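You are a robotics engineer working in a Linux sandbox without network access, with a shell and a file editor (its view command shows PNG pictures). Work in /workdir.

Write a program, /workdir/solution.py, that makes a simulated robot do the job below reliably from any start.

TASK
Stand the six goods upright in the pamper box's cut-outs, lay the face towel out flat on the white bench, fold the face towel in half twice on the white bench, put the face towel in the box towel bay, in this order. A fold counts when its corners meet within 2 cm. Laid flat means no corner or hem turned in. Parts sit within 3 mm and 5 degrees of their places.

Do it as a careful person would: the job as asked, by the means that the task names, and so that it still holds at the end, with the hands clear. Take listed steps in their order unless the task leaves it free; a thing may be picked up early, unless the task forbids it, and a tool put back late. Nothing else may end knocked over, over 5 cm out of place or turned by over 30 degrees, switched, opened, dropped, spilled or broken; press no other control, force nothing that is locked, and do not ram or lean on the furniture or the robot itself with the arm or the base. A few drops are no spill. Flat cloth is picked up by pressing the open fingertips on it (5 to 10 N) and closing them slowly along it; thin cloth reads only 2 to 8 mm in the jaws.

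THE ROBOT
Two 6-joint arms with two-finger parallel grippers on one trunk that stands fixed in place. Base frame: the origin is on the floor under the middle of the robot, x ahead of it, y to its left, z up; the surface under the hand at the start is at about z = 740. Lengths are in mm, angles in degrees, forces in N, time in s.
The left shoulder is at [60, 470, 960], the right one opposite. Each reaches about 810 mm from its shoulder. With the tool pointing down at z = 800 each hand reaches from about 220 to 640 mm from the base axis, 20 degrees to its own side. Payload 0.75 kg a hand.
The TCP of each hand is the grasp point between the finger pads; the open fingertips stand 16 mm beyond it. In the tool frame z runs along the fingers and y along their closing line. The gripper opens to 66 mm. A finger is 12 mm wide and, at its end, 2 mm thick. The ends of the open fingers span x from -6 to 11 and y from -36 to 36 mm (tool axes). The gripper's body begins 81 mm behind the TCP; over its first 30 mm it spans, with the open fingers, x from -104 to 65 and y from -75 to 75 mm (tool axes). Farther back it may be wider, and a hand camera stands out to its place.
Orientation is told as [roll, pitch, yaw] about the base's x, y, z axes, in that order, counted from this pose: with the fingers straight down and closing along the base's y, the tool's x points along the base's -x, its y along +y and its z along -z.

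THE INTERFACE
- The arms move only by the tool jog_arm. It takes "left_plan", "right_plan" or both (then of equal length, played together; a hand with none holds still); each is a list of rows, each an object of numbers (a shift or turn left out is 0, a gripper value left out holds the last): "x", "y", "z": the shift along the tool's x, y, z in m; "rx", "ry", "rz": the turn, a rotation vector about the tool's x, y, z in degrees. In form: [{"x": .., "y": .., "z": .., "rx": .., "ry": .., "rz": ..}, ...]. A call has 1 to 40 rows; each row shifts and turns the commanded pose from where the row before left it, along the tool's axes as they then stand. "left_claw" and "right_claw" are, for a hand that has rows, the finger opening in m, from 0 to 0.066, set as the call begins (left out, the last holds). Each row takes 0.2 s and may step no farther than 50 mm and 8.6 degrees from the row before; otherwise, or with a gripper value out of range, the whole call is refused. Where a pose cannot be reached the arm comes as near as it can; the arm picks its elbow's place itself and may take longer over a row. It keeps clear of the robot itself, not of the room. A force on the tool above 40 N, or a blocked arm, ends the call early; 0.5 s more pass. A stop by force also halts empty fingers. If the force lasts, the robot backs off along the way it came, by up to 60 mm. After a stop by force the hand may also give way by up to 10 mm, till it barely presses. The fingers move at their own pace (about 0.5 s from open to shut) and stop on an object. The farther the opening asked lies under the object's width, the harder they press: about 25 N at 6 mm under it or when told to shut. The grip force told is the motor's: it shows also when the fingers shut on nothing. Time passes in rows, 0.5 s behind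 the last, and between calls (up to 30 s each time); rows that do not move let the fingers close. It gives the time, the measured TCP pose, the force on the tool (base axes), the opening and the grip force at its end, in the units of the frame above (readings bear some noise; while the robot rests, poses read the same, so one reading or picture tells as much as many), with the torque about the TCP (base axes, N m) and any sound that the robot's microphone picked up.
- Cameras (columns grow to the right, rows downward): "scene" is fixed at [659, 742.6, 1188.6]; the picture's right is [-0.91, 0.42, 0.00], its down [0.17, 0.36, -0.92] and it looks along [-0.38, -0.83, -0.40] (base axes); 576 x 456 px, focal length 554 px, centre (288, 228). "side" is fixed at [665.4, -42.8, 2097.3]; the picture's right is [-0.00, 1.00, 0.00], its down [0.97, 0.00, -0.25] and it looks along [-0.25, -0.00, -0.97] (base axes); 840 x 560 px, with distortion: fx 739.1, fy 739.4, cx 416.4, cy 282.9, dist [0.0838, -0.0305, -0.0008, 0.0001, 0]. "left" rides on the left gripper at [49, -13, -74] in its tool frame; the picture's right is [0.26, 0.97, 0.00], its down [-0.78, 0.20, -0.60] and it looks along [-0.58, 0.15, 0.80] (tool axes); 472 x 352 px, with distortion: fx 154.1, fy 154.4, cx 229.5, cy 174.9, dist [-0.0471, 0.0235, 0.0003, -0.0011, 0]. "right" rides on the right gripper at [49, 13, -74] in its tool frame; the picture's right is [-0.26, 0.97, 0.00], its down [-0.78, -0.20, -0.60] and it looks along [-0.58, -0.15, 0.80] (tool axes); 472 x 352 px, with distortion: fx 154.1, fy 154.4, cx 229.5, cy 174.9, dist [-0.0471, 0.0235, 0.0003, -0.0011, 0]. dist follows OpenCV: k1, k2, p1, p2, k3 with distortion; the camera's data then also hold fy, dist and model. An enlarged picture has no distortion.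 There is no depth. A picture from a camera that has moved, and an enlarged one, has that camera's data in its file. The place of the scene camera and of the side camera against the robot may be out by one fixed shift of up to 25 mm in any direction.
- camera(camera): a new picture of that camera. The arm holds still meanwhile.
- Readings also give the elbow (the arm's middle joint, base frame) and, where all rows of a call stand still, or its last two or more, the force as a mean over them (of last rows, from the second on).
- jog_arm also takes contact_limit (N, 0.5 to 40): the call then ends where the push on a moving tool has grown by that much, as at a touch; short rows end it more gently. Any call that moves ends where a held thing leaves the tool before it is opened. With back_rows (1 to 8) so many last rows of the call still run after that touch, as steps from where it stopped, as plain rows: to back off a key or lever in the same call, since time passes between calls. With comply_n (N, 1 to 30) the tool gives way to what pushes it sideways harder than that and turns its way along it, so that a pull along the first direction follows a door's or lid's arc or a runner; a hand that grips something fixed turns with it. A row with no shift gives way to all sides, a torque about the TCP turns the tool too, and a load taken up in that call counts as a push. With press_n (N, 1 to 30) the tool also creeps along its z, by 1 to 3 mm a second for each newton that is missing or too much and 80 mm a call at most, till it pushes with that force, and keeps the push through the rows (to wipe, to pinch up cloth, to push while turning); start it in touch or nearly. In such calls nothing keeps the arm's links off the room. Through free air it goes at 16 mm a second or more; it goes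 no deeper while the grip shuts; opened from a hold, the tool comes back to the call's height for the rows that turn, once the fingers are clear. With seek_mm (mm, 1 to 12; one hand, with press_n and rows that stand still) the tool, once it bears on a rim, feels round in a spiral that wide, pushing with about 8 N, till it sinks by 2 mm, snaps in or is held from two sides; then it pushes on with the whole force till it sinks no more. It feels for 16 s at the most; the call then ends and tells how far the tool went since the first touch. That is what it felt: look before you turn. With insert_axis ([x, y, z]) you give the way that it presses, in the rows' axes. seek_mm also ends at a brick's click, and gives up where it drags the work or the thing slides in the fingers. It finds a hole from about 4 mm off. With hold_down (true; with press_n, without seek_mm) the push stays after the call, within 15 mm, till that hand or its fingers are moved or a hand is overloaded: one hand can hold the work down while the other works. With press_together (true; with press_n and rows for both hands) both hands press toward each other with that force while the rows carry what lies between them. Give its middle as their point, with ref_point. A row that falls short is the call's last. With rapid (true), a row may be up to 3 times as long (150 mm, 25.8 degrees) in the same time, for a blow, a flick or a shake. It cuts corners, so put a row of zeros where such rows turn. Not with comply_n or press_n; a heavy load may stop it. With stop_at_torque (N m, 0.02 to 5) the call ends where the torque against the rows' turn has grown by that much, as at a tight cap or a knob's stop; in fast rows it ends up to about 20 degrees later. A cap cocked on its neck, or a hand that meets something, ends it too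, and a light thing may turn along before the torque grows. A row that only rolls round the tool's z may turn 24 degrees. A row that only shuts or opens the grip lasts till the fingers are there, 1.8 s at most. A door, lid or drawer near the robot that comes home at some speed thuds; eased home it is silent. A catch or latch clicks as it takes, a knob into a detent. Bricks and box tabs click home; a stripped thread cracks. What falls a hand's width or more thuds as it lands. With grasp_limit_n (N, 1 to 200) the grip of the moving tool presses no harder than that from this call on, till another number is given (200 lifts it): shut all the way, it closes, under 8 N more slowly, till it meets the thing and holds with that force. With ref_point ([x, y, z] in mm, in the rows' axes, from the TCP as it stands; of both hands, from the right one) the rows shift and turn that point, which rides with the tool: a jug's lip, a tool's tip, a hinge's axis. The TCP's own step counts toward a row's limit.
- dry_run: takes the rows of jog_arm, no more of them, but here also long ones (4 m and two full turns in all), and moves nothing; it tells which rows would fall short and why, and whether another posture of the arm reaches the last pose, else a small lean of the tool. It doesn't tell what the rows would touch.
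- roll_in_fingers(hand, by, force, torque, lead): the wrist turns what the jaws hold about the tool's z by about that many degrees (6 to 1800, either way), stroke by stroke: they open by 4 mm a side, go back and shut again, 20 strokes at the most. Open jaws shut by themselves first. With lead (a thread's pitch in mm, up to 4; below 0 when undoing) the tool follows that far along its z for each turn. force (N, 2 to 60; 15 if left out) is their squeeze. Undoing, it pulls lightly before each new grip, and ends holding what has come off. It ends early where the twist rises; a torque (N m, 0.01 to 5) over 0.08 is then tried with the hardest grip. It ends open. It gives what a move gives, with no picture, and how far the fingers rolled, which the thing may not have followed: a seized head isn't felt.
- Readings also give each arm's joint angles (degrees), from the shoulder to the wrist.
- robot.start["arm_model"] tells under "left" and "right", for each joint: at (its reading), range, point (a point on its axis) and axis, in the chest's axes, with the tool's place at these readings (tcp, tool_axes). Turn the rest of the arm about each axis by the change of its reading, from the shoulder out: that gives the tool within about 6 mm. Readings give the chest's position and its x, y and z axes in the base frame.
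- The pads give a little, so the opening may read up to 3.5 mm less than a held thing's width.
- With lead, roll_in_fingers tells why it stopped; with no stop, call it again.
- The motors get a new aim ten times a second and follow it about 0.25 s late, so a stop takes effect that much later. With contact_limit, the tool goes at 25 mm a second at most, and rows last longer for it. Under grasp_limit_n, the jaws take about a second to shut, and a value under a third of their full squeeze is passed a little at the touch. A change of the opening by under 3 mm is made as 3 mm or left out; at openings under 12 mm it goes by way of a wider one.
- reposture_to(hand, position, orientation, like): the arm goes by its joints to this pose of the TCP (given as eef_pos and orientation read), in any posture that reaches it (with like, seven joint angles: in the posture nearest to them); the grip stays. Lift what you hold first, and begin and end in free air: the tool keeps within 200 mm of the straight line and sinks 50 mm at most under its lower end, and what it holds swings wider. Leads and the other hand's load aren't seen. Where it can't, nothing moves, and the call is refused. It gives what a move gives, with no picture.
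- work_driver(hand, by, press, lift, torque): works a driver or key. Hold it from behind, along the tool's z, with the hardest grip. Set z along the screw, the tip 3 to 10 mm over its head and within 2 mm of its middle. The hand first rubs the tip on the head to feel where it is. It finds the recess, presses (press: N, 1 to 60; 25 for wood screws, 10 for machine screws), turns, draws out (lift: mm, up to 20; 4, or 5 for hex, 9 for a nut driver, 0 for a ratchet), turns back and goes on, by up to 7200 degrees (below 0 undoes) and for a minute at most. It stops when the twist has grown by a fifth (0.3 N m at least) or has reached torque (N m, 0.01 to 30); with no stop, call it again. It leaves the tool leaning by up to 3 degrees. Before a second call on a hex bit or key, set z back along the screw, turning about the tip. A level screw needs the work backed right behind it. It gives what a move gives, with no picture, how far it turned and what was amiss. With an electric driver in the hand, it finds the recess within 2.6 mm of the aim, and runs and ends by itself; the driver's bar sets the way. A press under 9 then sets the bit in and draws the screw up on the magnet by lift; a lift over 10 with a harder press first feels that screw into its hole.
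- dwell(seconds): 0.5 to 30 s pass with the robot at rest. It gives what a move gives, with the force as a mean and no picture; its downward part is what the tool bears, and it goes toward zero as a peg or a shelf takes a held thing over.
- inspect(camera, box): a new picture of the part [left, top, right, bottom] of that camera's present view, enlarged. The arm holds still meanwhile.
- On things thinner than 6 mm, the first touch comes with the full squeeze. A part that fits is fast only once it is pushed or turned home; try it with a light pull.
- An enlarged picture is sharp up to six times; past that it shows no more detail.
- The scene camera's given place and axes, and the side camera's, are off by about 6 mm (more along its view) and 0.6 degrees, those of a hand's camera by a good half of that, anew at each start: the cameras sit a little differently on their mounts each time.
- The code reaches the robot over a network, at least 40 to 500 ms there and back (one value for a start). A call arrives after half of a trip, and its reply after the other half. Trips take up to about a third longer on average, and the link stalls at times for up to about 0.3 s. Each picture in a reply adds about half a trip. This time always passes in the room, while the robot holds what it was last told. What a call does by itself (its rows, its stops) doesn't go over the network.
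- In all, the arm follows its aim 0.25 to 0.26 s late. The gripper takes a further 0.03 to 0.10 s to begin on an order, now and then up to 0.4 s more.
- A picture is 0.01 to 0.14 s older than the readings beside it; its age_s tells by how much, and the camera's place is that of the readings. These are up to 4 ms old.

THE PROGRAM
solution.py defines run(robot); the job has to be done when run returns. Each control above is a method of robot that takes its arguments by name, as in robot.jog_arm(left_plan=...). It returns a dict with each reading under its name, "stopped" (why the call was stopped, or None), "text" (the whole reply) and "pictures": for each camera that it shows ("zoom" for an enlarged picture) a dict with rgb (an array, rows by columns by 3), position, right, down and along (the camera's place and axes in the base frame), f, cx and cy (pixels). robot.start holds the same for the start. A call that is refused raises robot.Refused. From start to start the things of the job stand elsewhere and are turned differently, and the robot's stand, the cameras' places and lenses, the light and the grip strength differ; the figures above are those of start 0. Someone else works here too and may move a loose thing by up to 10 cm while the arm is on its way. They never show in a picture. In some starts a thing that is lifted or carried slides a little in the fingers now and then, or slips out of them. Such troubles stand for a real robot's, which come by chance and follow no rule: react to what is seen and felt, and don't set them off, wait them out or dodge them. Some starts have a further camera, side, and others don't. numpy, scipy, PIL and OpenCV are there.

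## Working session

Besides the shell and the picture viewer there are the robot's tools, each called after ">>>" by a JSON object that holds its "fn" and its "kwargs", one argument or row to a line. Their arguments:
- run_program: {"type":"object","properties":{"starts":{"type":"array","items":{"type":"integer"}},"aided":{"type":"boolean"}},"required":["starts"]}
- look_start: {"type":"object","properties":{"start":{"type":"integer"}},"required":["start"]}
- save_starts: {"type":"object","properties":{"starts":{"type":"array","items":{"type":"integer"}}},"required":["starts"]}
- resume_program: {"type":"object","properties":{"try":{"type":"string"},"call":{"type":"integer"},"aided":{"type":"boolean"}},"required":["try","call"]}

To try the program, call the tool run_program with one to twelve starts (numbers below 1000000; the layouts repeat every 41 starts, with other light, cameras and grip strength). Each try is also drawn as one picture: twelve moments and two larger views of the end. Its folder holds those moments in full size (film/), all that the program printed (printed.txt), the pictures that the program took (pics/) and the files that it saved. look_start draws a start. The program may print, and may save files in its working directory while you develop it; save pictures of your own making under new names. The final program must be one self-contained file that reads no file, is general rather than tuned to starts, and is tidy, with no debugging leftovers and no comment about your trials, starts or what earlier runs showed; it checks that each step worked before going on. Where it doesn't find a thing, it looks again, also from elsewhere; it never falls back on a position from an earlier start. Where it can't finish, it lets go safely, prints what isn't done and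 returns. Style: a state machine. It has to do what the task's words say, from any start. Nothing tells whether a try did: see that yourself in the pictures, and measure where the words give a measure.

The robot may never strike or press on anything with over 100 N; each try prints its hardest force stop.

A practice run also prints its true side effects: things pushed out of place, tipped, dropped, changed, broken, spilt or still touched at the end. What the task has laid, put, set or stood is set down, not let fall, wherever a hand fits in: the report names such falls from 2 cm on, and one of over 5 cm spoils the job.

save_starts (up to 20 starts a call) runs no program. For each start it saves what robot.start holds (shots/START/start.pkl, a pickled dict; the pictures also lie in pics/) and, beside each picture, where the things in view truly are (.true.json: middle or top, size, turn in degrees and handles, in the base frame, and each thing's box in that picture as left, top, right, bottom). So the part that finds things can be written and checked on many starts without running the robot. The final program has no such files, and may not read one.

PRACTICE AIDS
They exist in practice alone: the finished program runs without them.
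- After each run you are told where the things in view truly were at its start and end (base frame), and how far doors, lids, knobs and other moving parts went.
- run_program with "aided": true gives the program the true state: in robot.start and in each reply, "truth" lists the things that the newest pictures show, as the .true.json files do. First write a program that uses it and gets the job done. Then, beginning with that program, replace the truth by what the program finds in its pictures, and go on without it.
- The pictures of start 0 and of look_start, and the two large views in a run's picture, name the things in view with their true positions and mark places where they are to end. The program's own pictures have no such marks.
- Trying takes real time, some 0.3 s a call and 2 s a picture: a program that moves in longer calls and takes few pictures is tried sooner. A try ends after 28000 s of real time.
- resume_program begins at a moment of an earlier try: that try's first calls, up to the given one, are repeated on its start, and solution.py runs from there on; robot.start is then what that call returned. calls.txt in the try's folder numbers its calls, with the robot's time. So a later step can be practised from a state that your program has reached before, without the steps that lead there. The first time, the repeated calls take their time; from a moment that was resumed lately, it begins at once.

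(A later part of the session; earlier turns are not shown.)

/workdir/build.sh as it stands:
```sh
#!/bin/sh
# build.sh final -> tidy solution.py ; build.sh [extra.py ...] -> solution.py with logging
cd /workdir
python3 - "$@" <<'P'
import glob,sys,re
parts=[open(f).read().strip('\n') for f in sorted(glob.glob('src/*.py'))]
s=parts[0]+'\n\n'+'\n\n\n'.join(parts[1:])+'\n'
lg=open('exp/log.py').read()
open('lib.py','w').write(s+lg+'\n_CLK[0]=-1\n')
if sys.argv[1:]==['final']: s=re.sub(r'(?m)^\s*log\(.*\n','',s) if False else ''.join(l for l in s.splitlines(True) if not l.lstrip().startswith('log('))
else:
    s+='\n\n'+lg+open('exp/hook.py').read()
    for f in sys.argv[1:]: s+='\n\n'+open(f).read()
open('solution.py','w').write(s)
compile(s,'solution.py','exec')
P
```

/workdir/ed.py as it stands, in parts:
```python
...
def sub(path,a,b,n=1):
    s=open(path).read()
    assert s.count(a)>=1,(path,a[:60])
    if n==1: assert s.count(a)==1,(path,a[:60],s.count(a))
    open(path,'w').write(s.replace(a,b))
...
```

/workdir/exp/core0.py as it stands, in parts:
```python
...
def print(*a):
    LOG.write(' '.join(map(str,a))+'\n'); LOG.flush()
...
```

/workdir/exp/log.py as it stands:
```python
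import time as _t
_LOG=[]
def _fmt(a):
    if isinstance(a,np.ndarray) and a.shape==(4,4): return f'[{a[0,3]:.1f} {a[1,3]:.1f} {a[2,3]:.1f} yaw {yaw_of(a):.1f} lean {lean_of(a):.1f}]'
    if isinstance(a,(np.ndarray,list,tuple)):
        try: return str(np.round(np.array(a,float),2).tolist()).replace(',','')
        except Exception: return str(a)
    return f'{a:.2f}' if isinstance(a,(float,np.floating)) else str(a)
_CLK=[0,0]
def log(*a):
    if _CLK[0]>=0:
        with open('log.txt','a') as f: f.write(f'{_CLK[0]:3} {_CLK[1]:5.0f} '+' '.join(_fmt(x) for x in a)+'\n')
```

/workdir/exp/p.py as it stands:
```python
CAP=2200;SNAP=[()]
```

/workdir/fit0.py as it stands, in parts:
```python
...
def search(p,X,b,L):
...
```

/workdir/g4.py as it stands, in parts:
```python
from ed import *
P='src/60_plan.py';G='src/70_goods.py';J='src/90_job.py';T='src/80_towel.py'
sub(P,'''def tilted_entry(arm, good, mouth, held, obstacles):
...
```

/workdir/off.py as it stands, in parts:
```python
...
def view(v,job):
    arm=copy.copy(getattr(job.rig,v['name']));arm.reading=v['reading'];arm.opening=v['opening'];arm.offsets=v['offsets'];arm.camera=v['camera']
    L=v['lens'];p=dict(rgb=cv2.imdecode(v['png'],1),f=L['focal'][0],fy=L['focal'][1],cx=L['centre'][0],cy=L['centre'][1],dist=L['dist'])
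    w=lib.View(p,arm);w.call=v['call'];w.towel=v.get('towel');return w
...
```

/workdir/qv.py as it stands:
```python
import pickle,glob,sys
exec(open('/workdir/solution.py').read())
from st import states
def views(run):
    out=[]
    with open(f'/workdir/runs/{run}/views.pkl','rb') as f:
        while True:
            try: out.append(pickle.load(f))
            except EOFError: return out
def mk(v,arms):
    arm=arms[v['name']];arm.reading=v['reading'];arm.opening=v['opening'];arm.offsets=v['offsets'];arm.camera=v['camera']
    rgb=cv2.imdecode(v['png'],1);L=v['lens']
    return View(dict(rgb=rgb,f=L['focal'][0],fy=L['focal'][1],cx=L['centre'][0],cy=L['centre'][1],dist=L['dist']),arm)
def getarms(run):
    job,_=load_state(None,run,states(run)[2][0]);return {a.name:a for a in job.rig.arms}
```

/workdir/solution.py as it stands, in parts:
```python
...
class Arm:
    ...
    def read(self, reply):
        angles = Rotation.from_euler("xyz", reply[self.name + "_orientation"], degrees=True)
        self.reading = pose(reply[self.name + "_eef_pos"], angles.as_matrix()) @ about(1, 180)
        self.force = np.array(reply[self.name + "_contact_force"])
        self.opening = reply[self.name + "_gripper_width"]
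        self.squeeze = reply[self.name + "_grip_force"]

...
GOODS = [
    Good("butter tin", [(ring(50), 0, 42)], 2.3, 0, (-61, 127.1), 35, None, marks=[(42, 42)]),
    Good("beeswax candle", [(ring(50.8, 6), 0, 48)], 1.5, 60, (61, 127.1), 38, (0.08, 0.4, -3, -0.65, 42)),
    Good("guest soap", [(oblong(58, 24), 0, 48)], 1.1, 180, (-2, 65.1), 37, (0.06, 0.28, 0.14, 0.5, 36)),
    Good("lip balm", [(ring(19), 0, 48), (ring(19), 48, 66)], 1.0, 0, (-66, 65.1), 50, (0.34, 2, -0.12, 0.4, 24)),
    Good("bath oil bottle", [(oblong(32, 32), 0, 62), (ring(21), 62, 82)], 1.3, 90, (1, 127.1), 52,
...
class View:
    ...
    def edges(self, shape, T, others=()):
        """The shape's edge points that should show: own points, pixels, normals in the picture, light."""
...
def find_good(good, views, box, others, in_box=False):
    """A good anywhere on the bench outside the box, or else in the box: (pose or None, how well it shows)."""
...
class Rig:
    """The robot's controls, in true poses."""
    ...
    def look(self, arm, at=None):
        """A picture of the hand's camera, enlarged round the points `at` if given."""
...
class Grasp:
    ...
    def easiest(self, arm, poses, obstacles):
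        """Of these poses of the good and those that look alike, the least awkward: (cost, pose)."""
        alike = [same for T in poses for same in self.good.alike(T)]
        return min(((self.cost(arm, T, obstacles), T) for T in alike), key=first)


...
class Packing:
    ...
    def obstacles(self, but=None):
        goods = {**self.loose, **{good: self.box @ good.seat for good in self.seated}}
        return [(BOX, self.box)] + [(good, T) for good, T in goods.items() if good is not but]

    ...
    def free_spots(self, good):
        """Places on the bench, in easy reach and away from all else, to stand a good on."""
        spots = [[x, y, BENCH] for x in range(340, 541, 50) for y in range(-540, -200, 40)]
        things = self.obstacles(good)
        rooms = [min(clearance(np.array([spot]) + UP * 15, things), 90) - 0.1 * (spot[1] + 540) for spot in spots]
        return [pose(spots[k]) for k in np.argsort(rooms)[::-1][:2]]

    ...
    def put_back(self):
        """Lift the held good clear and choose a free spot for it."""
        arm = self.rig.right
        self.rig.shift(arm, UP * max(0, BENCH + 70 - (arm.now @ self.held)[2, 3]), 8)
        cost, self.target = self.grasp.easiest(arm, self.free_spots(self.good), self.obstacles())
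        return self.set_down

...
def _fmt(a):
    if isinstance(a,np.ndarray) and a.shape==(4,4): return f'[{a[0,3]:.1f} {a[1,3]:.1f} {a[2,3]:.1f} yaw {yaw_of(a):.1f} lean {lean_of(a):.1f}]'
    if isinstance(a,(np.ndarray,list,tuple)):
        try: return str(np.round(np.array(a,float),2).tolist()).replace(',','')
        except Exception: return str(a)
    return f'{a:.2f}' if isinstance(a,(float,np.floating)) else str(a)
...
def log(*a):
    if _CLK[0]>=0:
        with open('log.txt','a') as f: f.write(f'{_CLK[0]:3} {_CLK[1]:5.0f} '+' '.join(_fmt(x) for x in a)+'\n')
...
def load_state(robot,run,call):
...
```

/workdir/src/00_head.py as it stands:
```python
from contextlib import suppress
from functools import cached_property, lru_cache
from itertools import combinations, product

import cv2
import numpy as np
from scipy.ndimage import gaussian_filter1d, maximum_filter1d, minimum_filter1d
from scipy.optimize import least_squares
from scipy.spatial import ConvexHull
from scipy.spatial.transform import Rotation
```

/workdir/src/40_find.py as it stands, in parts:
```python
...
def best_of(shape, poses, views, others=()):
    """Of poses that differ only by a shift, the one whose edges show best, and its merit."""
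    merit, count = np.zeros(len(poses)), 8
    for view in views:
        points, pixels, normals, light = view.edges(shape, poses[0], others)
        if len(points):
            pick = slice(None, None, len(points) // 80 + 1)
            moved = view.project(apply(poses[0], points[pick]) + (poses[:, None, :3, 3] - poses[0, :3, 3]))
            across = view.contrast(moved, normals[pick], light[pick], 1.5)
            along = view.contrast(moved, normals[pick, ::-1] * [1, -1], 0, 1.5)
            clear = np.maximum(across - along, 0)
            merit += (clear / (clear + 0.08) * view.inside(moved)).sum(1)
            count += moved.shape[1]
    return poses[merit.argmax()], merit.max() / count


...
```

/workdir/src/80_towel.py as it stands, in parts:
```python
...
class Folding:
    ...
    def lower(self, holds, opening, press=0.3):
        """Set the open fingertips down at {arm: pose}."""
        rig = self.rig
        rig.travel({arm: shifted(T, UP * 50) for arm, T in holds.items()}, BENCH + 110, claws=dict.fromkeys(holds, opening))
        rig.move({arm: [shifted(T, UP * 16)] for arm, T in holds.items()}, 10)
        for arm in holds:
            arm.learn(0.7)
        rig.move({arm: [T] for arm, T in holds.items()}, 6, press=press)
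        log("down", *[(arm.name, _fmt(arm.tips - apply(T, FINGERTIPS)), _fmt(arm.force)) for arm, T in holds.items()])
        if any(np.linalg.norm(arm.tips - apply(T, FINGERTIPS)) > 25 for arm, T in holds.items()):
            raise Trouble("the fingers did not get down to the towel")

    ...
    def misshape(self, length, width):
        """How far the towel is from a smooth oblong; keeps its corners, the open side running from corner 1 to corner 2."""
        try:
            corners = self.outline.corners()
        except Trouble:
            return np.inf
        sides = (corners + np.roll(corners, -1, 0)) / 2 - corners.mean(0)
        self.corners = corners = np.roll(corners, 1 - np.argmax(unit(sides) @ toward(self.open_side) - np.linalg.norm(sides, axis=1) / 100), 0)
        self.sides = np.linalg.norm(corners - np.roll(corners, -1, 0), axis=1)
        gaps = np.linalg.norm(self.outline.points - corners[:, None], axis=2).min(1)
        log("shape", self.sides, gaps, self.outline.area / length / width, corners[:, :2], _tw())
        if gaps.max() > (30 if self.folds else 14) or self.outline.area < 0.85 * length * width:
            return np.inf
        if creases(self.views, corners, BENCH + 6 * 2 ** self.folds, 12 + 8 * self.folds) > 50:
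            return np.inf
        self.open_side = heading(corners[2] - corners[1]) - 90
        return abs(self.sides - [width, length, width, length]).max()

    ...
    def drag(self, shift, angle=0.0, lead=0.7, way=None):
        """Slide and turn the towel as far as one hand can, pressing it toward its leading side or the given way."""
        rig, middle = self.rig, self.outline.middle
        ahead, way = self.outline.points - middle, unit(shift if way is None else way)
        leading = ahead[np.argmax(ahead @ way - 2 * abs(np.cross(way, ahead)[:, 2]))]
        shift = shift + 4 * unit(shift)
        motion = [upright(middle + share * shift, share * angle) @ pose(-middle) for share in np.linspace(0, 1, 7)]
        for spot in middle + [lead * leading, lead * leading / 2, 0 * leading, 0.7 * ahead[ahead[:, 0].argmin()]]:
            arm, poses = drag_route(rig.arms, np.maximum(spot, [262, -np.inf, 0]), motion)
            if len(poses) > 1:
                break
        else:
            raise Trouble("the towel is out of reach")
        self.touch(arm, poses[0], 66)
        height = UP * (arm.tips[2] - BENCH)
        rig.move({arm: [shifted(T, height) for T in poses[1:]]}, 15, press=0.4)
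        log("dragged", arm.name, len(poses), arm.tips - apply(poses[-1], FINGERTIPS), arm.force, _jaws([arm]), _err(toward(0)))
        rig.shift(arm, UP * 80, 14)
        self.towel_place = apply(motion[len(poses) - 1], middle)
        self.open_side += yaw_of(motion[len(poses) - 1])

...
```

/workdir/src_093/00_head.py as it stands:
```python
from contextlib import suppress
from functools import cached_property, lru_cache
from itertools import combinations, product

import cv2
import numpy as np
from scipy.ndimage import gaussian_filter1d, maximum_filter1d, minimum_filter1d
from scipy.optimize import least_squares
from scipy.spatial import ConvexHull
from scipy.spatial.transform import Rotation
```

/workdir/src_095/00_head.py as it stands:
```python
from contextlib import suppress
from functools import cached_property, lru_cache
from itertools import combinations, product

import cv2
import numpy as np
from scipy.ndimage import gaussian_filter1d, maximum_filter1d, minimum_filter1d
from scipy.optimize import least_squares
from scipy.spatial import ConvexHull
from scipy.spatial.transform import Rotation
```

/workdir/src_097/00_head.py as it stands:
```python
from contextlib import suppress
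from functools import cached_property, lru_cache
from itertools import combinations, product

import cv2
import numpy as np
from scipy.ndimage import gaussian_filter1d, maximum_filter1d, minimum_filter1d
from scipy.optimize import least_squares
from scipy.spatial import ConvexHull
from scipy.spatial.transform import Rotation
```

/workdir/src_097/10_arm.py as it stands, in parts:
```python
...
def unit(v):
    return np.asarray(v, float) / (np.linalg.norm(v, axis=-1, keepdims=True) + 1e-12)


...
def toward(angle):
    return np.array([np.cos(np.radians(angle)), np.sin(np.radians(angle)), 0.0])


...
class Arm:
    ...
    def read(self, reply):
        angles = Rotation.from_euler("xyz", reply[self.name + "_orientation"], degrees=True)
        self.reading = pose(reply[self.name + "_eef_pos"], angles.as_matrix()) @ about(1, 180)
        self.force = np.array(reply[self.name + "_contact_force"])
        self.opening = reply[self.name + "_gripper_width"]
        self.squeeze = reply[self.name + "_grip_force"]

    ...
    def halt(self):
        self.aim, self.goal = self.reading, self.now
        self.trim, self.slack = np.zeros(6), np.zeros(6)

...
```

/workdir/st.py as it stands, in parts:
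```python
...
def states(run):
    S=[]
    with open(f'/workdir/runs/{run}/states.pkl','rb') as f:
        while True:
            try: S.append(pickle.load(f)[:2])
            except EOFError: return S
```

```bash
cd /workdir && cat src/20_shapes.py src/30_view.py; sed -n 1,100p src/40_find.py
```

```text
# ------------------------------------------------------------------ shapes


def ring(diameter, sides=40):
    return np.array([toward(360 * k / sides)[:2] for k in range(sides)]) * diameter / 2


def oblong(x, y):
    return np.array([[-x, -y], [x, -y], [x, y], [-x, y]]) / 2


def level(outline, z):
    return np.column_stack([outline, np.full(len(outline), z)])


def hull(points):
    return np.unique(ConvexHull(points).equations.round(4), axis=0)


def prism(outline, low, high):
    return hull(np.vstack([level(outline, low), level(outline, high)]))


def edge(a, b, faces=(UP, UP), crease=True, light=0, bevel=0.0, step=3.0):
    """Points on the edge where two faces meet.

    Without `crease` it shows only as an outline. With light = 1 or -1 the picture is brighter or
    darker on the side to which the second face looks.
    """
    a, b = np.array(a, float), np.array(b, float)
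    count = max(1, round(np.linalg.norm(b - a) / step))
    points = a + (np.arange(count)[:, None] + 0.5) / count * (b - a)
    rest = [*unit(b - a), *faces[0], *faces[1], crease, light, bevel]
    return np.column_stack([points, np.tile(rest, (count, 1))])


def side_normals(outline):
    return np.cross(level(unit(np.roll(outline, -1, 0) - outline), 0), UP)


def rim(outline, z, cap=1, side=1, **options):
    corners = level(outline, z)
    ends = zip(corners, np.roll(corners, -1, 0), side_normals(outline))
    return np.vstack([edge(a, b, (cap * UP, side * n), **options) for a, b, n in ends])


def posts(outline, low, high, **options):
    normals = side_normals(outline)
    corners = zip(outline, np.roll(normals, 1, 0), normals)
    return np.vstack([edge([*c, low], [*c, high], (m, n), len(outline) < 9, **options) for c, m, n in corners])


def hidden(points, eye, solids, margin):
    """Which points lie behind one of the convex solids, grown by the margin."""
    found = np.zeros(len(points), bool)
    for planes in solids:
        depth = points @ planes[:, :3].T + planes[:, 3] - margin
        rate = (eye - points) @ planes[:, :3].T
        cross = -depth / np.where(abs(rate) < 1e-9, 1e-9, rate)
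        enter = np.where(rate <= -1e-9, cross, 0).max(1).clip(0)
        leave = np.where(rate > -1e-9, cross, 1).min(1)
        found |= enter < leave
    return found


class Shape:
    """A thing as convex solids that hide and edges that show."""

    def __init__(self, solids, edges):
        self.solids = solids
        self.edges = np.vstack(edges)

    def seen_from(self, eye):
        """The visible edge points, their directions and the directions to their brighter side."""
        points, along, first, second = np.split(self.edges[:, :12], 4, 1)
        crease, light, bevel = np.split(self.edges[:, 12:], 3, 1)
        ray = eye - points
        front = [(ray * face).sum(1) > 0 for face in (first, second)]
        outline = front[0] != front[1]
        across = unit(np.cross(along, ray))
        across *= np.sign((across * (first + second)).sum(1, keepdims=True))
        core = (first + second) / (1 + (first * second).sum(1, keepdims=True))
        points = points + bevel * (np.where(outline[:, None], across, unit(first + second)) - core)
        shown = outline | (front[0] & (crease[:, 0] > 0))
        shown[shown] = ~hidden(points[shown], eye, self.solids, -0.8)
        return points[shown], along[shown], (light * second)[shown]


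class Moved(Shape):
    """A shape as told in another frame."""

    def __init__(self, shape, offset):
        self.shape, self.offset = shape, offset

    def seen_from(self, eye):
        points, along, light = self.shape.seen_from(apply(inverse(self.offset), eye))
        return apply(self.offset, points), along @ self.offset[:3, :3].T, light @ self.offset[:3, :3].T


@lru_cache(maxsize=None)
def fingers(opening):
    """Both fingers in the tool's frame."""
    body = np.array([[8.3, 0, 16], [-1.4, 0, 16], [8.3, 2.1, 16], [-1.4, 2.1, 16],
                     [20, 0, -45], [-24, 0, -45], [28, 36, -45], [-24, 30, -45],
                     [24, 0, -80], [-40, 0, -80], [36, 60, -80], [-40, 60, -80]])
    lines = np.array([[[7.8, 0, 16], [-0.9, 0, 16], [0, -1, 0]],
                      [[-1.8, 0.1, 15], [-14.5, 3.7, -20], [0, -1, 0]],
                      [[8.5, 2.55, 15], [13.3, 13.4, -9], [1, 0, 0]]])
    solids, edges = [], []
    for mirror in ([1, 1, 1], [1, -1, 1]):
        aside = [0, opening / 2, 0]
        solids.append(hull((body + aside) * mirror))
        for a, b, out in lines:
            edges.append(edge((a + aside) * mirror, (b + aside) * mirror, (-UP, out * mirror), light=1, step=1))
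    return Shape(solids, edges)


class Good(Shape):
    """A good as a stack of (outline, foot, top) parts; its frame lies in the middle of its foot.

    `period` is the turn after which it looks the same (0 if round), `grip` the height at which it
    is held and `tint` the span of its redness and blueness with the height of that colour.
    """

    def __init__(self, name, parts, bevel, period, place, grip, tint, marks=()):
        edges = [rim(ring(diameter), z, light=-1, step=2) for diameter, z in marks]
        for outline, low, high in parts:
            edges += [rim(outline, low, cap=-1, crease=low > 0, bevel=bevel * (low == 0), step=2),
                      rim(outline, high, bevel=bevel, step=2),
                      posts(outline, low, high, bevel=bevel * (len(outline) < 9), step=2)]
        super().__init__([prism(*part) for part in parts], edges)
        self.name, self.period, self.grip, self.tint = name, period, grip, tint
        self.outline = parts[0][0]
        self.height = parts[-1][2]
        self.radius = float(np.linalg.norm(self.outline, axis=1).max())
        self.seat = pose([*place, HOLE_FLOOR])

    def width(self, facing):
        return float(np.ptp(self.outline @ toward(facing + 90)[:2]))

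    def alike(self, T):
        return [T @ about(2, angle) for angle in range(0, 360, self.period or 15)]


BENCH = 740.0
WALL_TOP, INSERT_TOP, HOLE_FLOOR, BAY_FLOOR = 38.4, 31.0, 14.0, 4.0
BAY_MIDDLE = np.array([0.0, -65.0, BAY_FLOOR])
GOODS = [
    Good("butter tin", [(ring(50), 0, 42)], 2.3, 0, (-61, 127.1), 35, None, marks=[(42, 42)]),
    Good("beeswax candle", [(ring(50.8, 6), 0, 48)], 1.5, 60, (61, 127.1), 38, (0.08, 0.4, -3, -0.65, 42)),
    Good("guest soap", [(oblong(58, 24), 0, 48)], 1.1, 180, (-2, 65.1), 37, (0.06, 0.28, 0.14, 0.5, 36)),
    Good("lip balm", [(ring(19), 0, 48), (ring(19), 48, 66)], 1.0, 0, (-66, 65.1), 50, (0.34, 2, -0.12, 0.4, 24)),
    Good("bath oil bottle", [(oblong(32, 32), 0, 62), (ring(21), 62, 82)], 1.3, 90, (1, 127.1), 52,
         (-1, -0.05, 0.15, 1, 50)),
    Good("salts tube", [(ring(28), 0, 76), (ring(23), 76, 88)], 1.0, 0, (65, 65.1), 62, (0.14, 0.36, -0.42, -0.07, 60)),
]


def box_shape():
    """The box, with its frame under its middle and the insert toward +y."""
    outer, inner = oblong(200.3, 330), oblong(191.8, 321.6)
    insert = oblong(191.8, 129.8) + [0, 95.9]
    solids = [prism(oblong(3.5, 330) + [x, 0], 1, WALL_TOP - 1) for x in (-98, 98)]
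    solids += [prism(oblong(200, 3.5) + [0, y], 1, WALL_TOP - 1) for y in (-163, 163)]
    solids.append(prism(insert, 0, INSERT_TOP))
    wall = dict(crease=False, light=1, bevel=1.2, step=5)
    inside = rim(inner, WALL_TOP, side=-1, **wall)
    edges = [rim(outer, WALL_TOP, **wall), rim(outer, 0, cap=-1, **wall), inside[inside[:, 1] > 45],
             rim(insert, BAY_FLOOR, cap=-1, crease=False, light=-1, step=4)[:48],
             rim(insert, INSERT_TOP, crease=False, light=-1, step=4)[:48],
             rim(insert, INSERT_TOP, light=-1, step=4)[48:]]
    for good in GOODS:
        hole = good.outline * (1 + 0.65 / abs(good.outline).max(0)) + good.seat[:2, 3]
        edges.append(rim(hole, INSERT_TOP, side=-1, light=-1))
    return Shape(solids, edges)


BOX = box_shape()

# ------------------------------------------------------------------ pictures


def sample(image, pixels):
    """The image at pixel positions, counted from its corner."""
    flat = (np.reshape(pixels, (-1, 2)) - 0.5).astype(np.float32)
    rows = -(-len(flat) // 1000)
    table = np.resize(flat, (rows, 1000, 2))
    values = cv2.remap(image, table, None, cv2.INTER_LINEAR, borderMode=cv2.BORDER_REPLICATE)
    return values.reshape(rows * 1000, -1)[:len(flat)].reshape(np.shape(pixels)[:-1] + image.shape[2:])


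class View:
    """One picture of a hand camera."""

    def __init__(self, picture, arm):
        self.arm, self.reading, self.opening = arm, arm.reading, arm.opening
        self.rgb = np.asarray(picture["rgb"])
        self.lens = Lens(picture)
        self.smooth = cv2.GaussianBlur(self.rgb.astype(np.float32), (0, 0), 0.6)
        white = cv2.GaussianBlur(cv2.dilate(self.smooth.max(2), np.ones((25, 25))), (0, 0), 10) + 20
        red, green, blue = cv2.split(self.smooth / white[..., None])
        self.tones = cv2.merge([(red + green + blue) / 3, 1.5 * (red - green), 1.5 * (blue - green)])
        self.locate()

    def locate(self):
        self.hand = self.arm.truly(self.reading)
        self.eye = self.hand @ self.arm.camera

    def project(self, points):
        return self.lens.project((np.asarray(points, float) - self.eye[:3, 3]) @ self.eye[:3, :3])

    def ground(self, pixels, z):
        rays = self.lens.rays(pixels) @ self.eye[:3, :3].T
        return self.eye[:3, 3] + rays * (z - self.eye[2, 3]) / np.minimum(rays[:, 2:], -0.02)

    def inside(self, pixels, border=2):
        return ((pixels > border) & (pixels < self.lens.size - border)).all(-1)

    def unhidden(self, points, others=(), margin=1.5):
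        """Which points are in the picture and behind neither the fingers nor the other (shape, pose)s."""
        free = self.inside(self.project(points))
        for shape, T in [(fingers(self.opening), self.hand), *others]:
            back = inverse(T)
            free[free] = ~hidden(apply(back, points[free]), apply(back, self.eye[:3, 3]), shape.solids, margin)
        return free

    @cached_property
    def colours(self):
        """Logarithmic brightness, redness and blueness of each pixel against the bench's white."""
        grid = np.stack(np.meshgrid(*[np.linspace(3, n - 3, 40) for n in self.lens.size]), -1).reshape(-1, 2)
        spots = self.ground(grid, BENCH)
        on_bench = (abs(spots[:, 0] - 560) < 280) & (abs(spots[:, 1]) < 600)
        logs = np.log(self.smooth + 8)
        red, green, blue = cv2.split(logs)
        colours = cv2.merge([logs.max(2), red - green, blue - green])
        found = sample(colours, grid[on_bench] if on_bench.sum() > 50 else grid)
        found = found[(found[:, 0] > np.percentile(found[:, 0], 90) - 0.5) & (abs(found[:, 1] - 0.03) < 0.25)]
        return colours - (np.median(found, 0) if len(found) else np.float32([5.2, 0, 0]))

    @cached_property
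    def teal(self):
        """Positive where a pixel has the towel's colour."""
        _, red, blue = cv2.split(self.colours)
        strong = cv2.blur(((red < -0.27) & (abs(blue) < 0.13)).astype(np.float32), (31, 31)) > 0.02
        return np.where(strong, np.minimum(-0.14 - red, 0.13 - abs(blue - 0.02)), -0.1).astype(np.float32)

    def edges(self, shape, T, others=()):
        """The shape's edge points that should show: own points, pixels, normals in the picture, light."""
        points, along, light = shape.seen_from(apply(inverse(T), self.eye[:3, 3]))
        world = apply(T, points)
        pixels = self.project(world)
        keep = self.inside(pixels) if others is None else self.unhidden(world, others)
        normals = unit(self.project(apply(T, points + 0.1 * along)) - pixels)[:, ::-1] * [1, -1]
        light = np.sign(((self.project(apply(T, points + 0.1 * light)) - pixels) * normals).sum(1).round(9))
        return points[keep], pixels[keep], normals[keep], light[keep]

    def contrast(self, pixels, normals, light, gap=1.0):
        """How clearly the picture changes across these pixels."""
        step = sample(self.tones, pixels + gap * normals) - sample(self.tones, pixels - gap * normals)
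        return np.where(light == 0, np.linalg.norm(step, axis=-1), np.maximum(step[..., 0] * light, 0))

    def nearest_edges(self, pixels, normals, light, window):
        """For each pixel the clearest near edge along its normal, and how much to trust it."""
        steps = np.arange(-window - 0.5, window + 0.6, 0.5)
        lines = pixels[:, None] + steps[:, None] * normals[:, None]
        strength = self.contrast(lines, normals[:, None], light[:, None]) * self.inside(lines, 1)
        before, here, after = strength[:, :-2], strength[:, 1:-1], strength[:, 2:]
        merit = (here >= before) * (here > after) * here / (here + 0.1) * np.exp(-(steps[1:-1] / window) ** 2)
        best = np.arange(len(pixels)), merit.argmax(1)
        before, here, after = before[best], here[best], after[best]
        fine = (0.25 * (after - before) / np.maximum(2 * here - before - after, 1e-6)).clip(-0.25, 0.25)
        trust = np.clip((here - 0.02) / 0.04, 0, 1) * (merit[best] > 0)
        return pixels + (steps[1:-1][best[1]] + fine)[:, None] * normals, trust


def fit(shape, start, views, spread, windows=(8, 5, 3, 2), others=()):
    """Move a shape until its edges lie on those in the views.

    `spread` tells how far it may stray from `start` in each of its six freedoms. Gives the pose,
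    the share of its edge points that were met, and their number.
    """
    spread = np.array(spread, float)
    free = np.flatnonzero(spread)
    change = np.zeros(6)
    for window in windows:
        matches = []
        for view in views:
            points, pixels, normals, light = view.edges(shape, start @ nudge(change), others)
            if len(points):
                matches.append((view, points, normals, *view.nearest_edges(pixels, normals, light, window)))
        if not matches:
            return start, 0.0, 0
        trust = np.concatenate([match[4] for match in matches])

        def misses(change):
            T = start @ nudge(change)
            return np.concatenate([((v.project(apply(T, p)) - found) * n).sum(1) for v, p, n, found, _ in matches])

        miss = misses(change)
        slopes = np.transpose([(misses(change + 0.01 * np.eye(6)[k]) - miss) / 0.01 for k in free])
        move = np.zeros(len(free))
        for scale in np.array([0.6, 0.4, 0.3, 0.2, 0.2, 0.2]) * window:
            weight = trust / (1 + ((miss + slopes @ move) / scale) ** 2) / (0.5 * window) ** 2
            firm = (slopes.T * weight) @ slopes + np.diag(spread[free] ** -2)
            move = -np.linalg.solve(firm, slopes.T @ (weight * miss) + change[free] / spread[free] ** 2)
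        change[free] += move
    met = trust * (abs(misses(change)) < 0.8)
    return start @ nudge(change), float(met.mean()), int(met.sum())

# ------------------------------------------------------------------ finding the box and the goods


class Chart:
    """A grid over part of the bench, with x down its rows and y along its columns."""

    def __init__(self, low, high, cell):
        self.low, self.cell = np.array(low, float), cell
        axes = [np.arange(a, b, cell) for a, b in zip(low, high)]
        self.spots = np.stack(np.meshgrid(*axes, indexing="ij"), -1)

    def paint(self, view, image, z, others=()):
        """The image as it would lie at height z, and the cells that the view shows."""
        points = level(self.spots.reshape(-1, 2), z)
        shown = view.unhidden(points, others) & (unit(points - view.eye[:3, 3])[:, 2] < -0.4)
        return sample(image, view.project(points).reshape(self.spots.shape)), shown.reshape(self.spots.shape[:2])


def fit_camera(arm, views):
    """Find how the hand camera sits on its mount, from the fingers in its pictures."""
    mount = difference(arm.camera_as_told, arm.camera)
    for window in (14, 8, 4, 2, 2):
        matches = []
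        for view in views:
            points, pixels, normals, light = view.edges(fingers(view.opening), view.hand, None)
            matches.append((view, points, normals, *view.nearest_edges(pixels, normals, light, window)))

        def misses(mount):
            arm.camera = arm.camera_as_told @ nudge(mount)
            for view in views:
                view.locate()
            found = [((v.project(apply(v.hand, p)) - at) * n).sum(1) * trust for v, p, n, at, trust in matches]
            return np.concatenate([np.concatenate(found) / len(views), mount / [3, 3, 6, 0.3, 0.3, 0.3]])

        mount = least_squares(misses, mount, loss="cauchy", f_scale=window / 6).x
        misses(mount)
    return np.median([fit(fingers(v.opening), v.hand, [v], [1e-3] * 6, (2,), None)[1] for v in views])


def box_guesses(views, count=4):
    """Likely poses of the box, from where the bench is green and where it is cream."""
    chart = Chart((100, -750), (950, 750), 6)
    green, cream, seen = np.zeros((3, *chart.spots.shape[:2]), np.float32)
    for view in views:
        colours, shown = chart.paint(view, view.colours, BENCH + 25)
        bright, red, blue = cv2.split(colours)
        green += shown * (red < -0.04) * (blue < 0.05) * ((bright < -0.6) | (red < -0.3))
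        cream += shown * (bright > -0.6) * (blue < -0.07) * (abs(red) < 0.2)
        seen += shown
    green, cream = green / np.maximum(seen, 1), cream / np.maximum(seen, 1)
    plain = (seen > 0) - green
    spots = level(Chart((-210, -210), (211, 211), 6).spots.reshape(-1, 2), 0)
    scores = []
    for yaw in range(0, 360, 6):
        x, y, _ = apply(about(2, -yaw), spots).T.reshape(3, 71, 71)
        box = (abs(x) < 100) & (abs(y) < 165)
        bay, insert = box & (y < 33), (abs(x) < 90) & (abs(y - 97) < 56)
        around = (abs(x) < 125) & (abs(y) < 190) & ~box
        parts = (green, 1.0 * bay - insert - around + 2.0 * (box & ~bay & ~insert)), (plain, -1.0 * bay), (cream, insert)
        scores.append(sum(cv2.filter2D(a, -1, np.float32(k), borderType=cv2.BORDER_CONSTANT) for a, k in parts))
    scores, guesses = np.array(scores), []
    for _ in range(count):
        k, i, j = np.unravel_index(scores.argmax(), scores.shape)
        if scores[k, i, j] > 150:
            guesses.append(upright([*chart.spots[i, j], BENCH], 6 * k))
        scores[np.arange(k - 3, k + 4) % 60, max(i - 8, 0):i + 9, max(j - 8, 0):j + 9] = 0
    return guesses


def sight_box(view, guess, doubt, others=()):
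    """The box's pose as one view has it when the arm's readings may be `doubt` degrees off, or None."""
    best = (None, 0.0, 0)
    tilts = [(0, 0)] + [(a, b) for a in (-doubt, doubt) for b in (-doubt, doubt)] * (doubt > 1.5)
    for pitch, yaw in tilts:
        start = view.eye @ nudge([0, 0, 0, pitch, yaw, 0]) @ inverse(view.eye) @ guess
        found = fit(BOX, start, [view], np.array([8, 8, 6, 1.5, 1.5, 2]) * doubt, (16, 12, 8, 5, 3, 2, 2), others)
        best = max(best, found, key=lambda result: result[1] * result[2])
        if best[1] > 0.8:
            break
    return best[0] if best[1] > 0.62 and best[2] > 110 else None


def fit_joints(sightings, box):
    """Find the joints' offsets and the box's pose from (view, box in the camera's frame) pairs."""
    arms = list({view.arm.name: view.arm for view, _ in sightings}.values())
    insert = pose([0, 80, INSERT_TOP])
    spread = np.array([0.5, 0.5, 0.8, 0.2, 0.2, 0.12])

    def misses(x):
        for arm, offsets in zip(arms, x[3:].reshape(-1, 6)):
            arm.offsets = offsets.copy()
        for view, _ in sightings:
            view.locate()
        true = upright([x[0], x[1], BENCH], x[2]) @ insert
        found = [difference(true, view.eye @ seen @ insert) / spread for view, seen in sightings]
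        return np.concatenate([*found, x[3:] / 2.5])

    x = np.concatenate([box[:2, 3], [yaw_of(box)], *[arm.offsets for arm in arms]])
    x = least_squares(misses, x, loss="soft_l1").x
```

```bash
cd /workdir && python3 - <<'P'
s=open('src/00_head.py').read()
open('src/00_head.py','w').write('''"""Pack the pamper box: six goods into their cut-outs, then the face towel, folded twice, into its bay.

The job is a state machine (see Job). It calibrates the hand cameras and the joints on the box, finds and inserts the goods,
slides the box aside, lays the towel flat, folds it twice, lays it into the bay and slides the box back. Every state looks at
or feels its result; a step that did not work leads back to a new look. Lengths are in mm and angles in degrees.
"""

'''+s)
from ed import sub
sub('src/70_goods.py','''        cost, self.target = self.grasp.easiest(arm, self.free_spots(self.good), self.obstacles())''','''        self.target = self.grasp.easiest(arm, self.free_spots(self.good), self.obstacles())[1]''')
P
./build.sh exp/p.py && cat > h9.py <<'P'
exec(open('qv.py').read())
import re
tin=[g for g in GOODS if not g.tint][0]
for run in sorted(glob.glob('runs/09[4-7]_*')):
    run=run[5:]
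    try: L=open(f'runs/{run}/log.txt').read()
    except: continue
    m=re.search(r'(?m)^ *(\d+) +\d+ again butter tin (.*)',L)
    if not m: continue
    c=int(m[1]);S=states(run);c0=[s[0] for s in S if s[1]=='survey' and s[0]<c][-1];c1=[s[0] for s in S if s[0]>c0][0]
    job,_=load_state(None,run,c1);A={a.name:a for a in job.rig.arms};W=[]
    with open(f'runs/{run}/views.pkl','rb') as f:
      while True:
        v=pickle.load(f)
        if v['call']>c: break
        if v['call']>c0+2: W.append(mk(v,A))
    W=[w for w in W[:-2] if w.lens.focal[0]<160]+W[-2:]
    r=find_good(tin,W,job.box,job.obstacles(tin));print(run,m[2],'->',_fmt(r[0]),_fmt(r[1]),[_fmt(find_good(tin,[w],job.box,job.obstacles(tin))[1]) for w in W[-2:]])
P
python3 - < h9.py; ./build.sh final && wc -l solution.py && awk 'length>140{print FILENAME": "FNR": "length}' solution.py; grep -n "log(\|PAR\|_fmt\|open(\|truth" solution.py; python3 - <<'P'
import ast,builtins
t=ast.parse(open('/workdir/solution.py').read())
for f in ast.walk(t):
    if isinstance(f,ast.FunctionDef):
        st={n.id for n in ast.walk(f) if isinstance(n,ast.Name) and isinstance(n.ctx,ast.Store)};ld={n.id for n in ast.walk(f) if isinstance(n,ast.Name) and isinstance(n.ctx,ast.Load)}
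        u=st-ld-{'_'}
        if u: print('unused',f.name,u)
        ua={a.arg for a in f.args.args}-ld-{'self'}
        if ua: print('unused arg',f.name,ua)
names={n.id for n in ast.walk(t) if isinstance(n,ast.Name) and isinstance(n.ctx,ast.Load)}|{n.attr for n in ast.walk(t) if isinstance(n,ast.Attribute) and isinstance(n.ctx,ast.Load)}
defs={n.name for n in ast.walk(t) if isinstance(n,(ast.FunctionDef,ast.ClassDef))}|{n.id for n in ast.walk(t) if isinstance(n,ast.Name) and isinstance(n.ctx,ast.Store)}|{n.attr for n in ast.walk(t) if isinstance(n,ast.Attribute) and isinstance(n.ctx,ast.Store)}
print('never read',defs-names)
imp={a.asname or a.name for n in ast.walk(t) if isinstance(n,(ast.Import,ast.ImportFrom)) for a in n.names};args={a.arg for n in ast.walk(t) if isinstance(n,ast.arguments) for a in n.args+n.kwonlyargs+[x for x in (n.vararg,n.kwarg) if x]}
print('undefined',{n.id for n in ast.walk(t) if isinstance(n,ast.Name)}-defs-imp-args-set(dir(builtins)),'unused imports',imp-names)
P
```

```text
094_start64 [325.6 -276.7 740.0 yaw 0.0 lean 0.0] 0.66 -> [325.6 -276.7 740.0 yaw 0.0 lean 0.0] 0.68 ['0.94', '0.94']
094_start66 [331.0 -189.5 740.0 yaw 0.0 lean 0.0] 0.61 -> [331.0 -189.5 740.0 yaw 0.0 lean 0.0] 0.61 ['0.90', '0.97']
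094_start67 [255.9 -244.3 740.0 yaw 0.0 lean 0.0] 0.62 -> [255.9 -244.3 740.0 yaw 0.0 lean 0.0] 0.61 ['0.45', '0.98']
094_start68 [468.6 -267.0 740.0 yaw 0.0 lean 0.0] 0.67 -> [468.7 -267.0 740.0 yaw 0.0 lean 0.0] 0.66 ['0.99', '0.95']
094_start73 [227.0 -267.1 740.0 yaw 0.0 lean 0.0] 0.56 -> [227.0 -267.1 740.0 yaw 0.0 lean 0.0] 0.56 ['0.51', '0.92']
095_start74 [722.2 -371.1 740.0 yaw 0.0 lean 0.0] 0.60 -> [722.2 -371.1 740.0 yaw 0.0 lean 0.0] 0.59 ['0.89', '0.39']
095_start76 [245.3 -259.5 740.0 yaw 0.0 lean 0.0] 0.60 -> [245.3 -259.5 740.0 yaw 0.0 lean 0.0] 0.60 ['0.41', '0.86']
095_start78 [446.1 -313.0 740.0 yaw 0.0 lean 0.0] 0.73 -> [446.1 -313.0 740.0 yaw 0.0 lean 0.0] 0.72 ['0.93', '0.39']
095_start80 [259.8 -202.5 740.0 yaw 0.0 lean 0.0] 0.57 -> [260.9 -199.3 740.0 yaw 0.0 lean 0.0] 0.40 ['0.39', '0.87']
097_start100 [512.5 -352.5 740.0 yaw 0.0 lean 0.0] 0.71 -> [512.5 -352.5 740.0 yaw 0.0 lean 0.0] 0.71 ['0.85', '0.43']
097_start102 [274.8 -448.0 740.0 yaw 0.0 lean 0.0] 0.67 -> [274.8 -448.0 740.0 yaw 0.0 lean 0.0] 0.67 ['0.98', '0.78']
097_start103 [391.3 -386.7 740.0 yaw 0.0 lean 0.0] 0.46 -> [391.3 -386.7 740.0 yaw 0.0 lean 0.0] 0.51 ['0.77', '0.75']
097_start109 [468.1 -266.4 740.0 yaw 0.0 lean 0.0] 0.59 -> [468.1 -266.4 740.0 yaw 0.0 lean 0.0] 0.59 ['0.75', '0.92']
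097_start111 [401.9 -146.1 740.0 yaw 0.0 lean 0.0] 0.57 -> [401.9 -146.1 740.0 yaw 0.0 lean 0.0] 0.59 ['0.79', '0.90']
2281 solution.py
solution.py: 1917: 143
534:        logs = np.log(self.smooth + 8)
1937:            return sum(np.log(tip.merit) + np.linalg.norm(tip.place - middle) / 250 for tip in pair) - tried / 2
2012:                plans.append((np.log(tip.merit) - tried - more / 30 - abs(wrap(aside)) / 200 - lean / 50, arm, T, tip))
unused best_of {'pixels'}
never read {'_', 'force'}
undefined {'trouble'} unused imports set()
```

```bash
cd /workdir && sed -n 1917p solution.py && python3 - <<'P'
from ed import sub
import re,glob
sub('src/40_find.py','''        points, pixels, normals, light = view.edges(shape, poses[0], others)''','''        points, _, normals, light = view.edges(shape, poses[0], others)''')
sub('src/10_arm.py','''        self.force = np.array(reply[self.name + "_contact_force"])
''','')
s=open('src/80_towel.py').read()
s=s.replace(', _fmt(arm.force))',')').replace(' arm.force,','')
s=s.replace('''        self.corners = corners = np.roll(corners, 1 - np.argmax(unit(sides) @ toward(self.open_side) - np.linalg.norm(sides, axis=1) / 100), 0)
''','''        open_one = np.argmax(unit(sides) @ toward(self.open_side) - np.linalg.norm(sides, axis=1) / 100)
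        self.corners = corners = np.roll(corners, 1 - open_one, 0)
''')
open('src/80_towel.py','w').write(s)
P
grep -n "force" src/*.py exp/hook.py; ./build.sh final; cp solution.py final_098.py; awk 'length>140' solution.py; ./build.sh exp/p.py; cp solution.py exp_build.py
cat > h10.py <<'P'
exec(open('qv.py').read())
_job=Job
# take the methods from the final build
ns={};exec(open('final_098.py').read(),ns)
def play(self,paths,claws=None,**o):
    for arm,p in paths.items(): arm.aim=arm.reading=p[-1]
    for arm,w in (claws or {}).items(): arm.opening=max(w,8.0);arm.squeeze=20
Rig.play=play;Rig.resync=lambda s,*a:[x.halt() for x in a]
run='097_start102';S=states(run);V=views(run)
for name in ('bring_flat','fold','bring_half','bring_quarter','inspect_corners','stow','inspect_bay','return_box','finish'):
  for c in [s[0] for s in S if s[1]==name][:2]:
    job,_=load_state(None,run,c);job.nearest=258;job.find_box=lambda:0;job.see_box=lambda *a:job.box
    A={a.name:a for a in job.rig.arms};Q=[v for v in V if v['call']>c]
    if name in('inspect_corners','inspect_bay'): Q=Q[1:]
    def look(arm,at=None):
        return mk(Q.pop(0),A)
    job.rig.look=look
    if name=='return_box': job.slide_box=lambda e:print(len(e))
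    try: r=getattr(job,name)();print(name,c,'->',r and r.__name__)
    except Trouble as e: print(name,c,'trouble',e)
P
python3 - < h10.py; ./build.sh final; cmp solution.py final_098.py
```

```text
        self.corners = corners = np.roll(corners, 1 - np.argmax(unit(sides) @ toward(self.open_side) - np.linalg.norm(sides, axis=1) / 100), 0)
src/10_arm.py:180:        self.squeeze = reply[self.name + "_grip_force"]
bring_flat 242 -> fold
Traceback (most recent call last):
  File "<stdin>", line 19, in <module>
  File "<string>", line 2150, in fold
  File "<string>", line 2147, in arc
AttributeError: 'Job' object has no attribute 'lean'
```

```bash
cd /workdir && cp exp_build.py solution.py && sed -i 's/job.nearest=258;/job.nearest=258;job.lean=32;/' h10.py && python3 - < h10.py; ./build.sh final; cmp solution.py final_098.py
```

```text
bring_flat 242 -> fold
Traceback (most recent call last):
  File "<stdin>", line 19, in <module>
  File "<string>", line 2169, in fold
  File "<string>", line 2422, in _snap
AttributeError: 'NoneType' object has no attribute 'rig'
```

```bash
cd /workdir && cp exp_build.py solution.py && sed -i 's/^Rig.play=play;/_snap=lambda *a:0;log=lambda *a:0;_jaws=lambda *a:0;Rig.play=play;/' h10.py && python3 - < h10.py; ./build.sh final; cmp solution.py final_098.py
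```

```text
bring_flat 242 -> fold
fold 242 -> inspect_towel
fold 284 trouble the towel is not to be seen
bring_half 265 -> inspect_towel
bring_half 284 -> fold
bring_quarter 311 -> inspect_towel
bring_quarter 330 -> inspect_corners
inspect_corners 330 -> stow
stow 334 -> inspect_bay
inspect_bay 348 -> return_box
7
return_box 358 -> return_box
return_box 369 -> finish
finish 371 -> None
```

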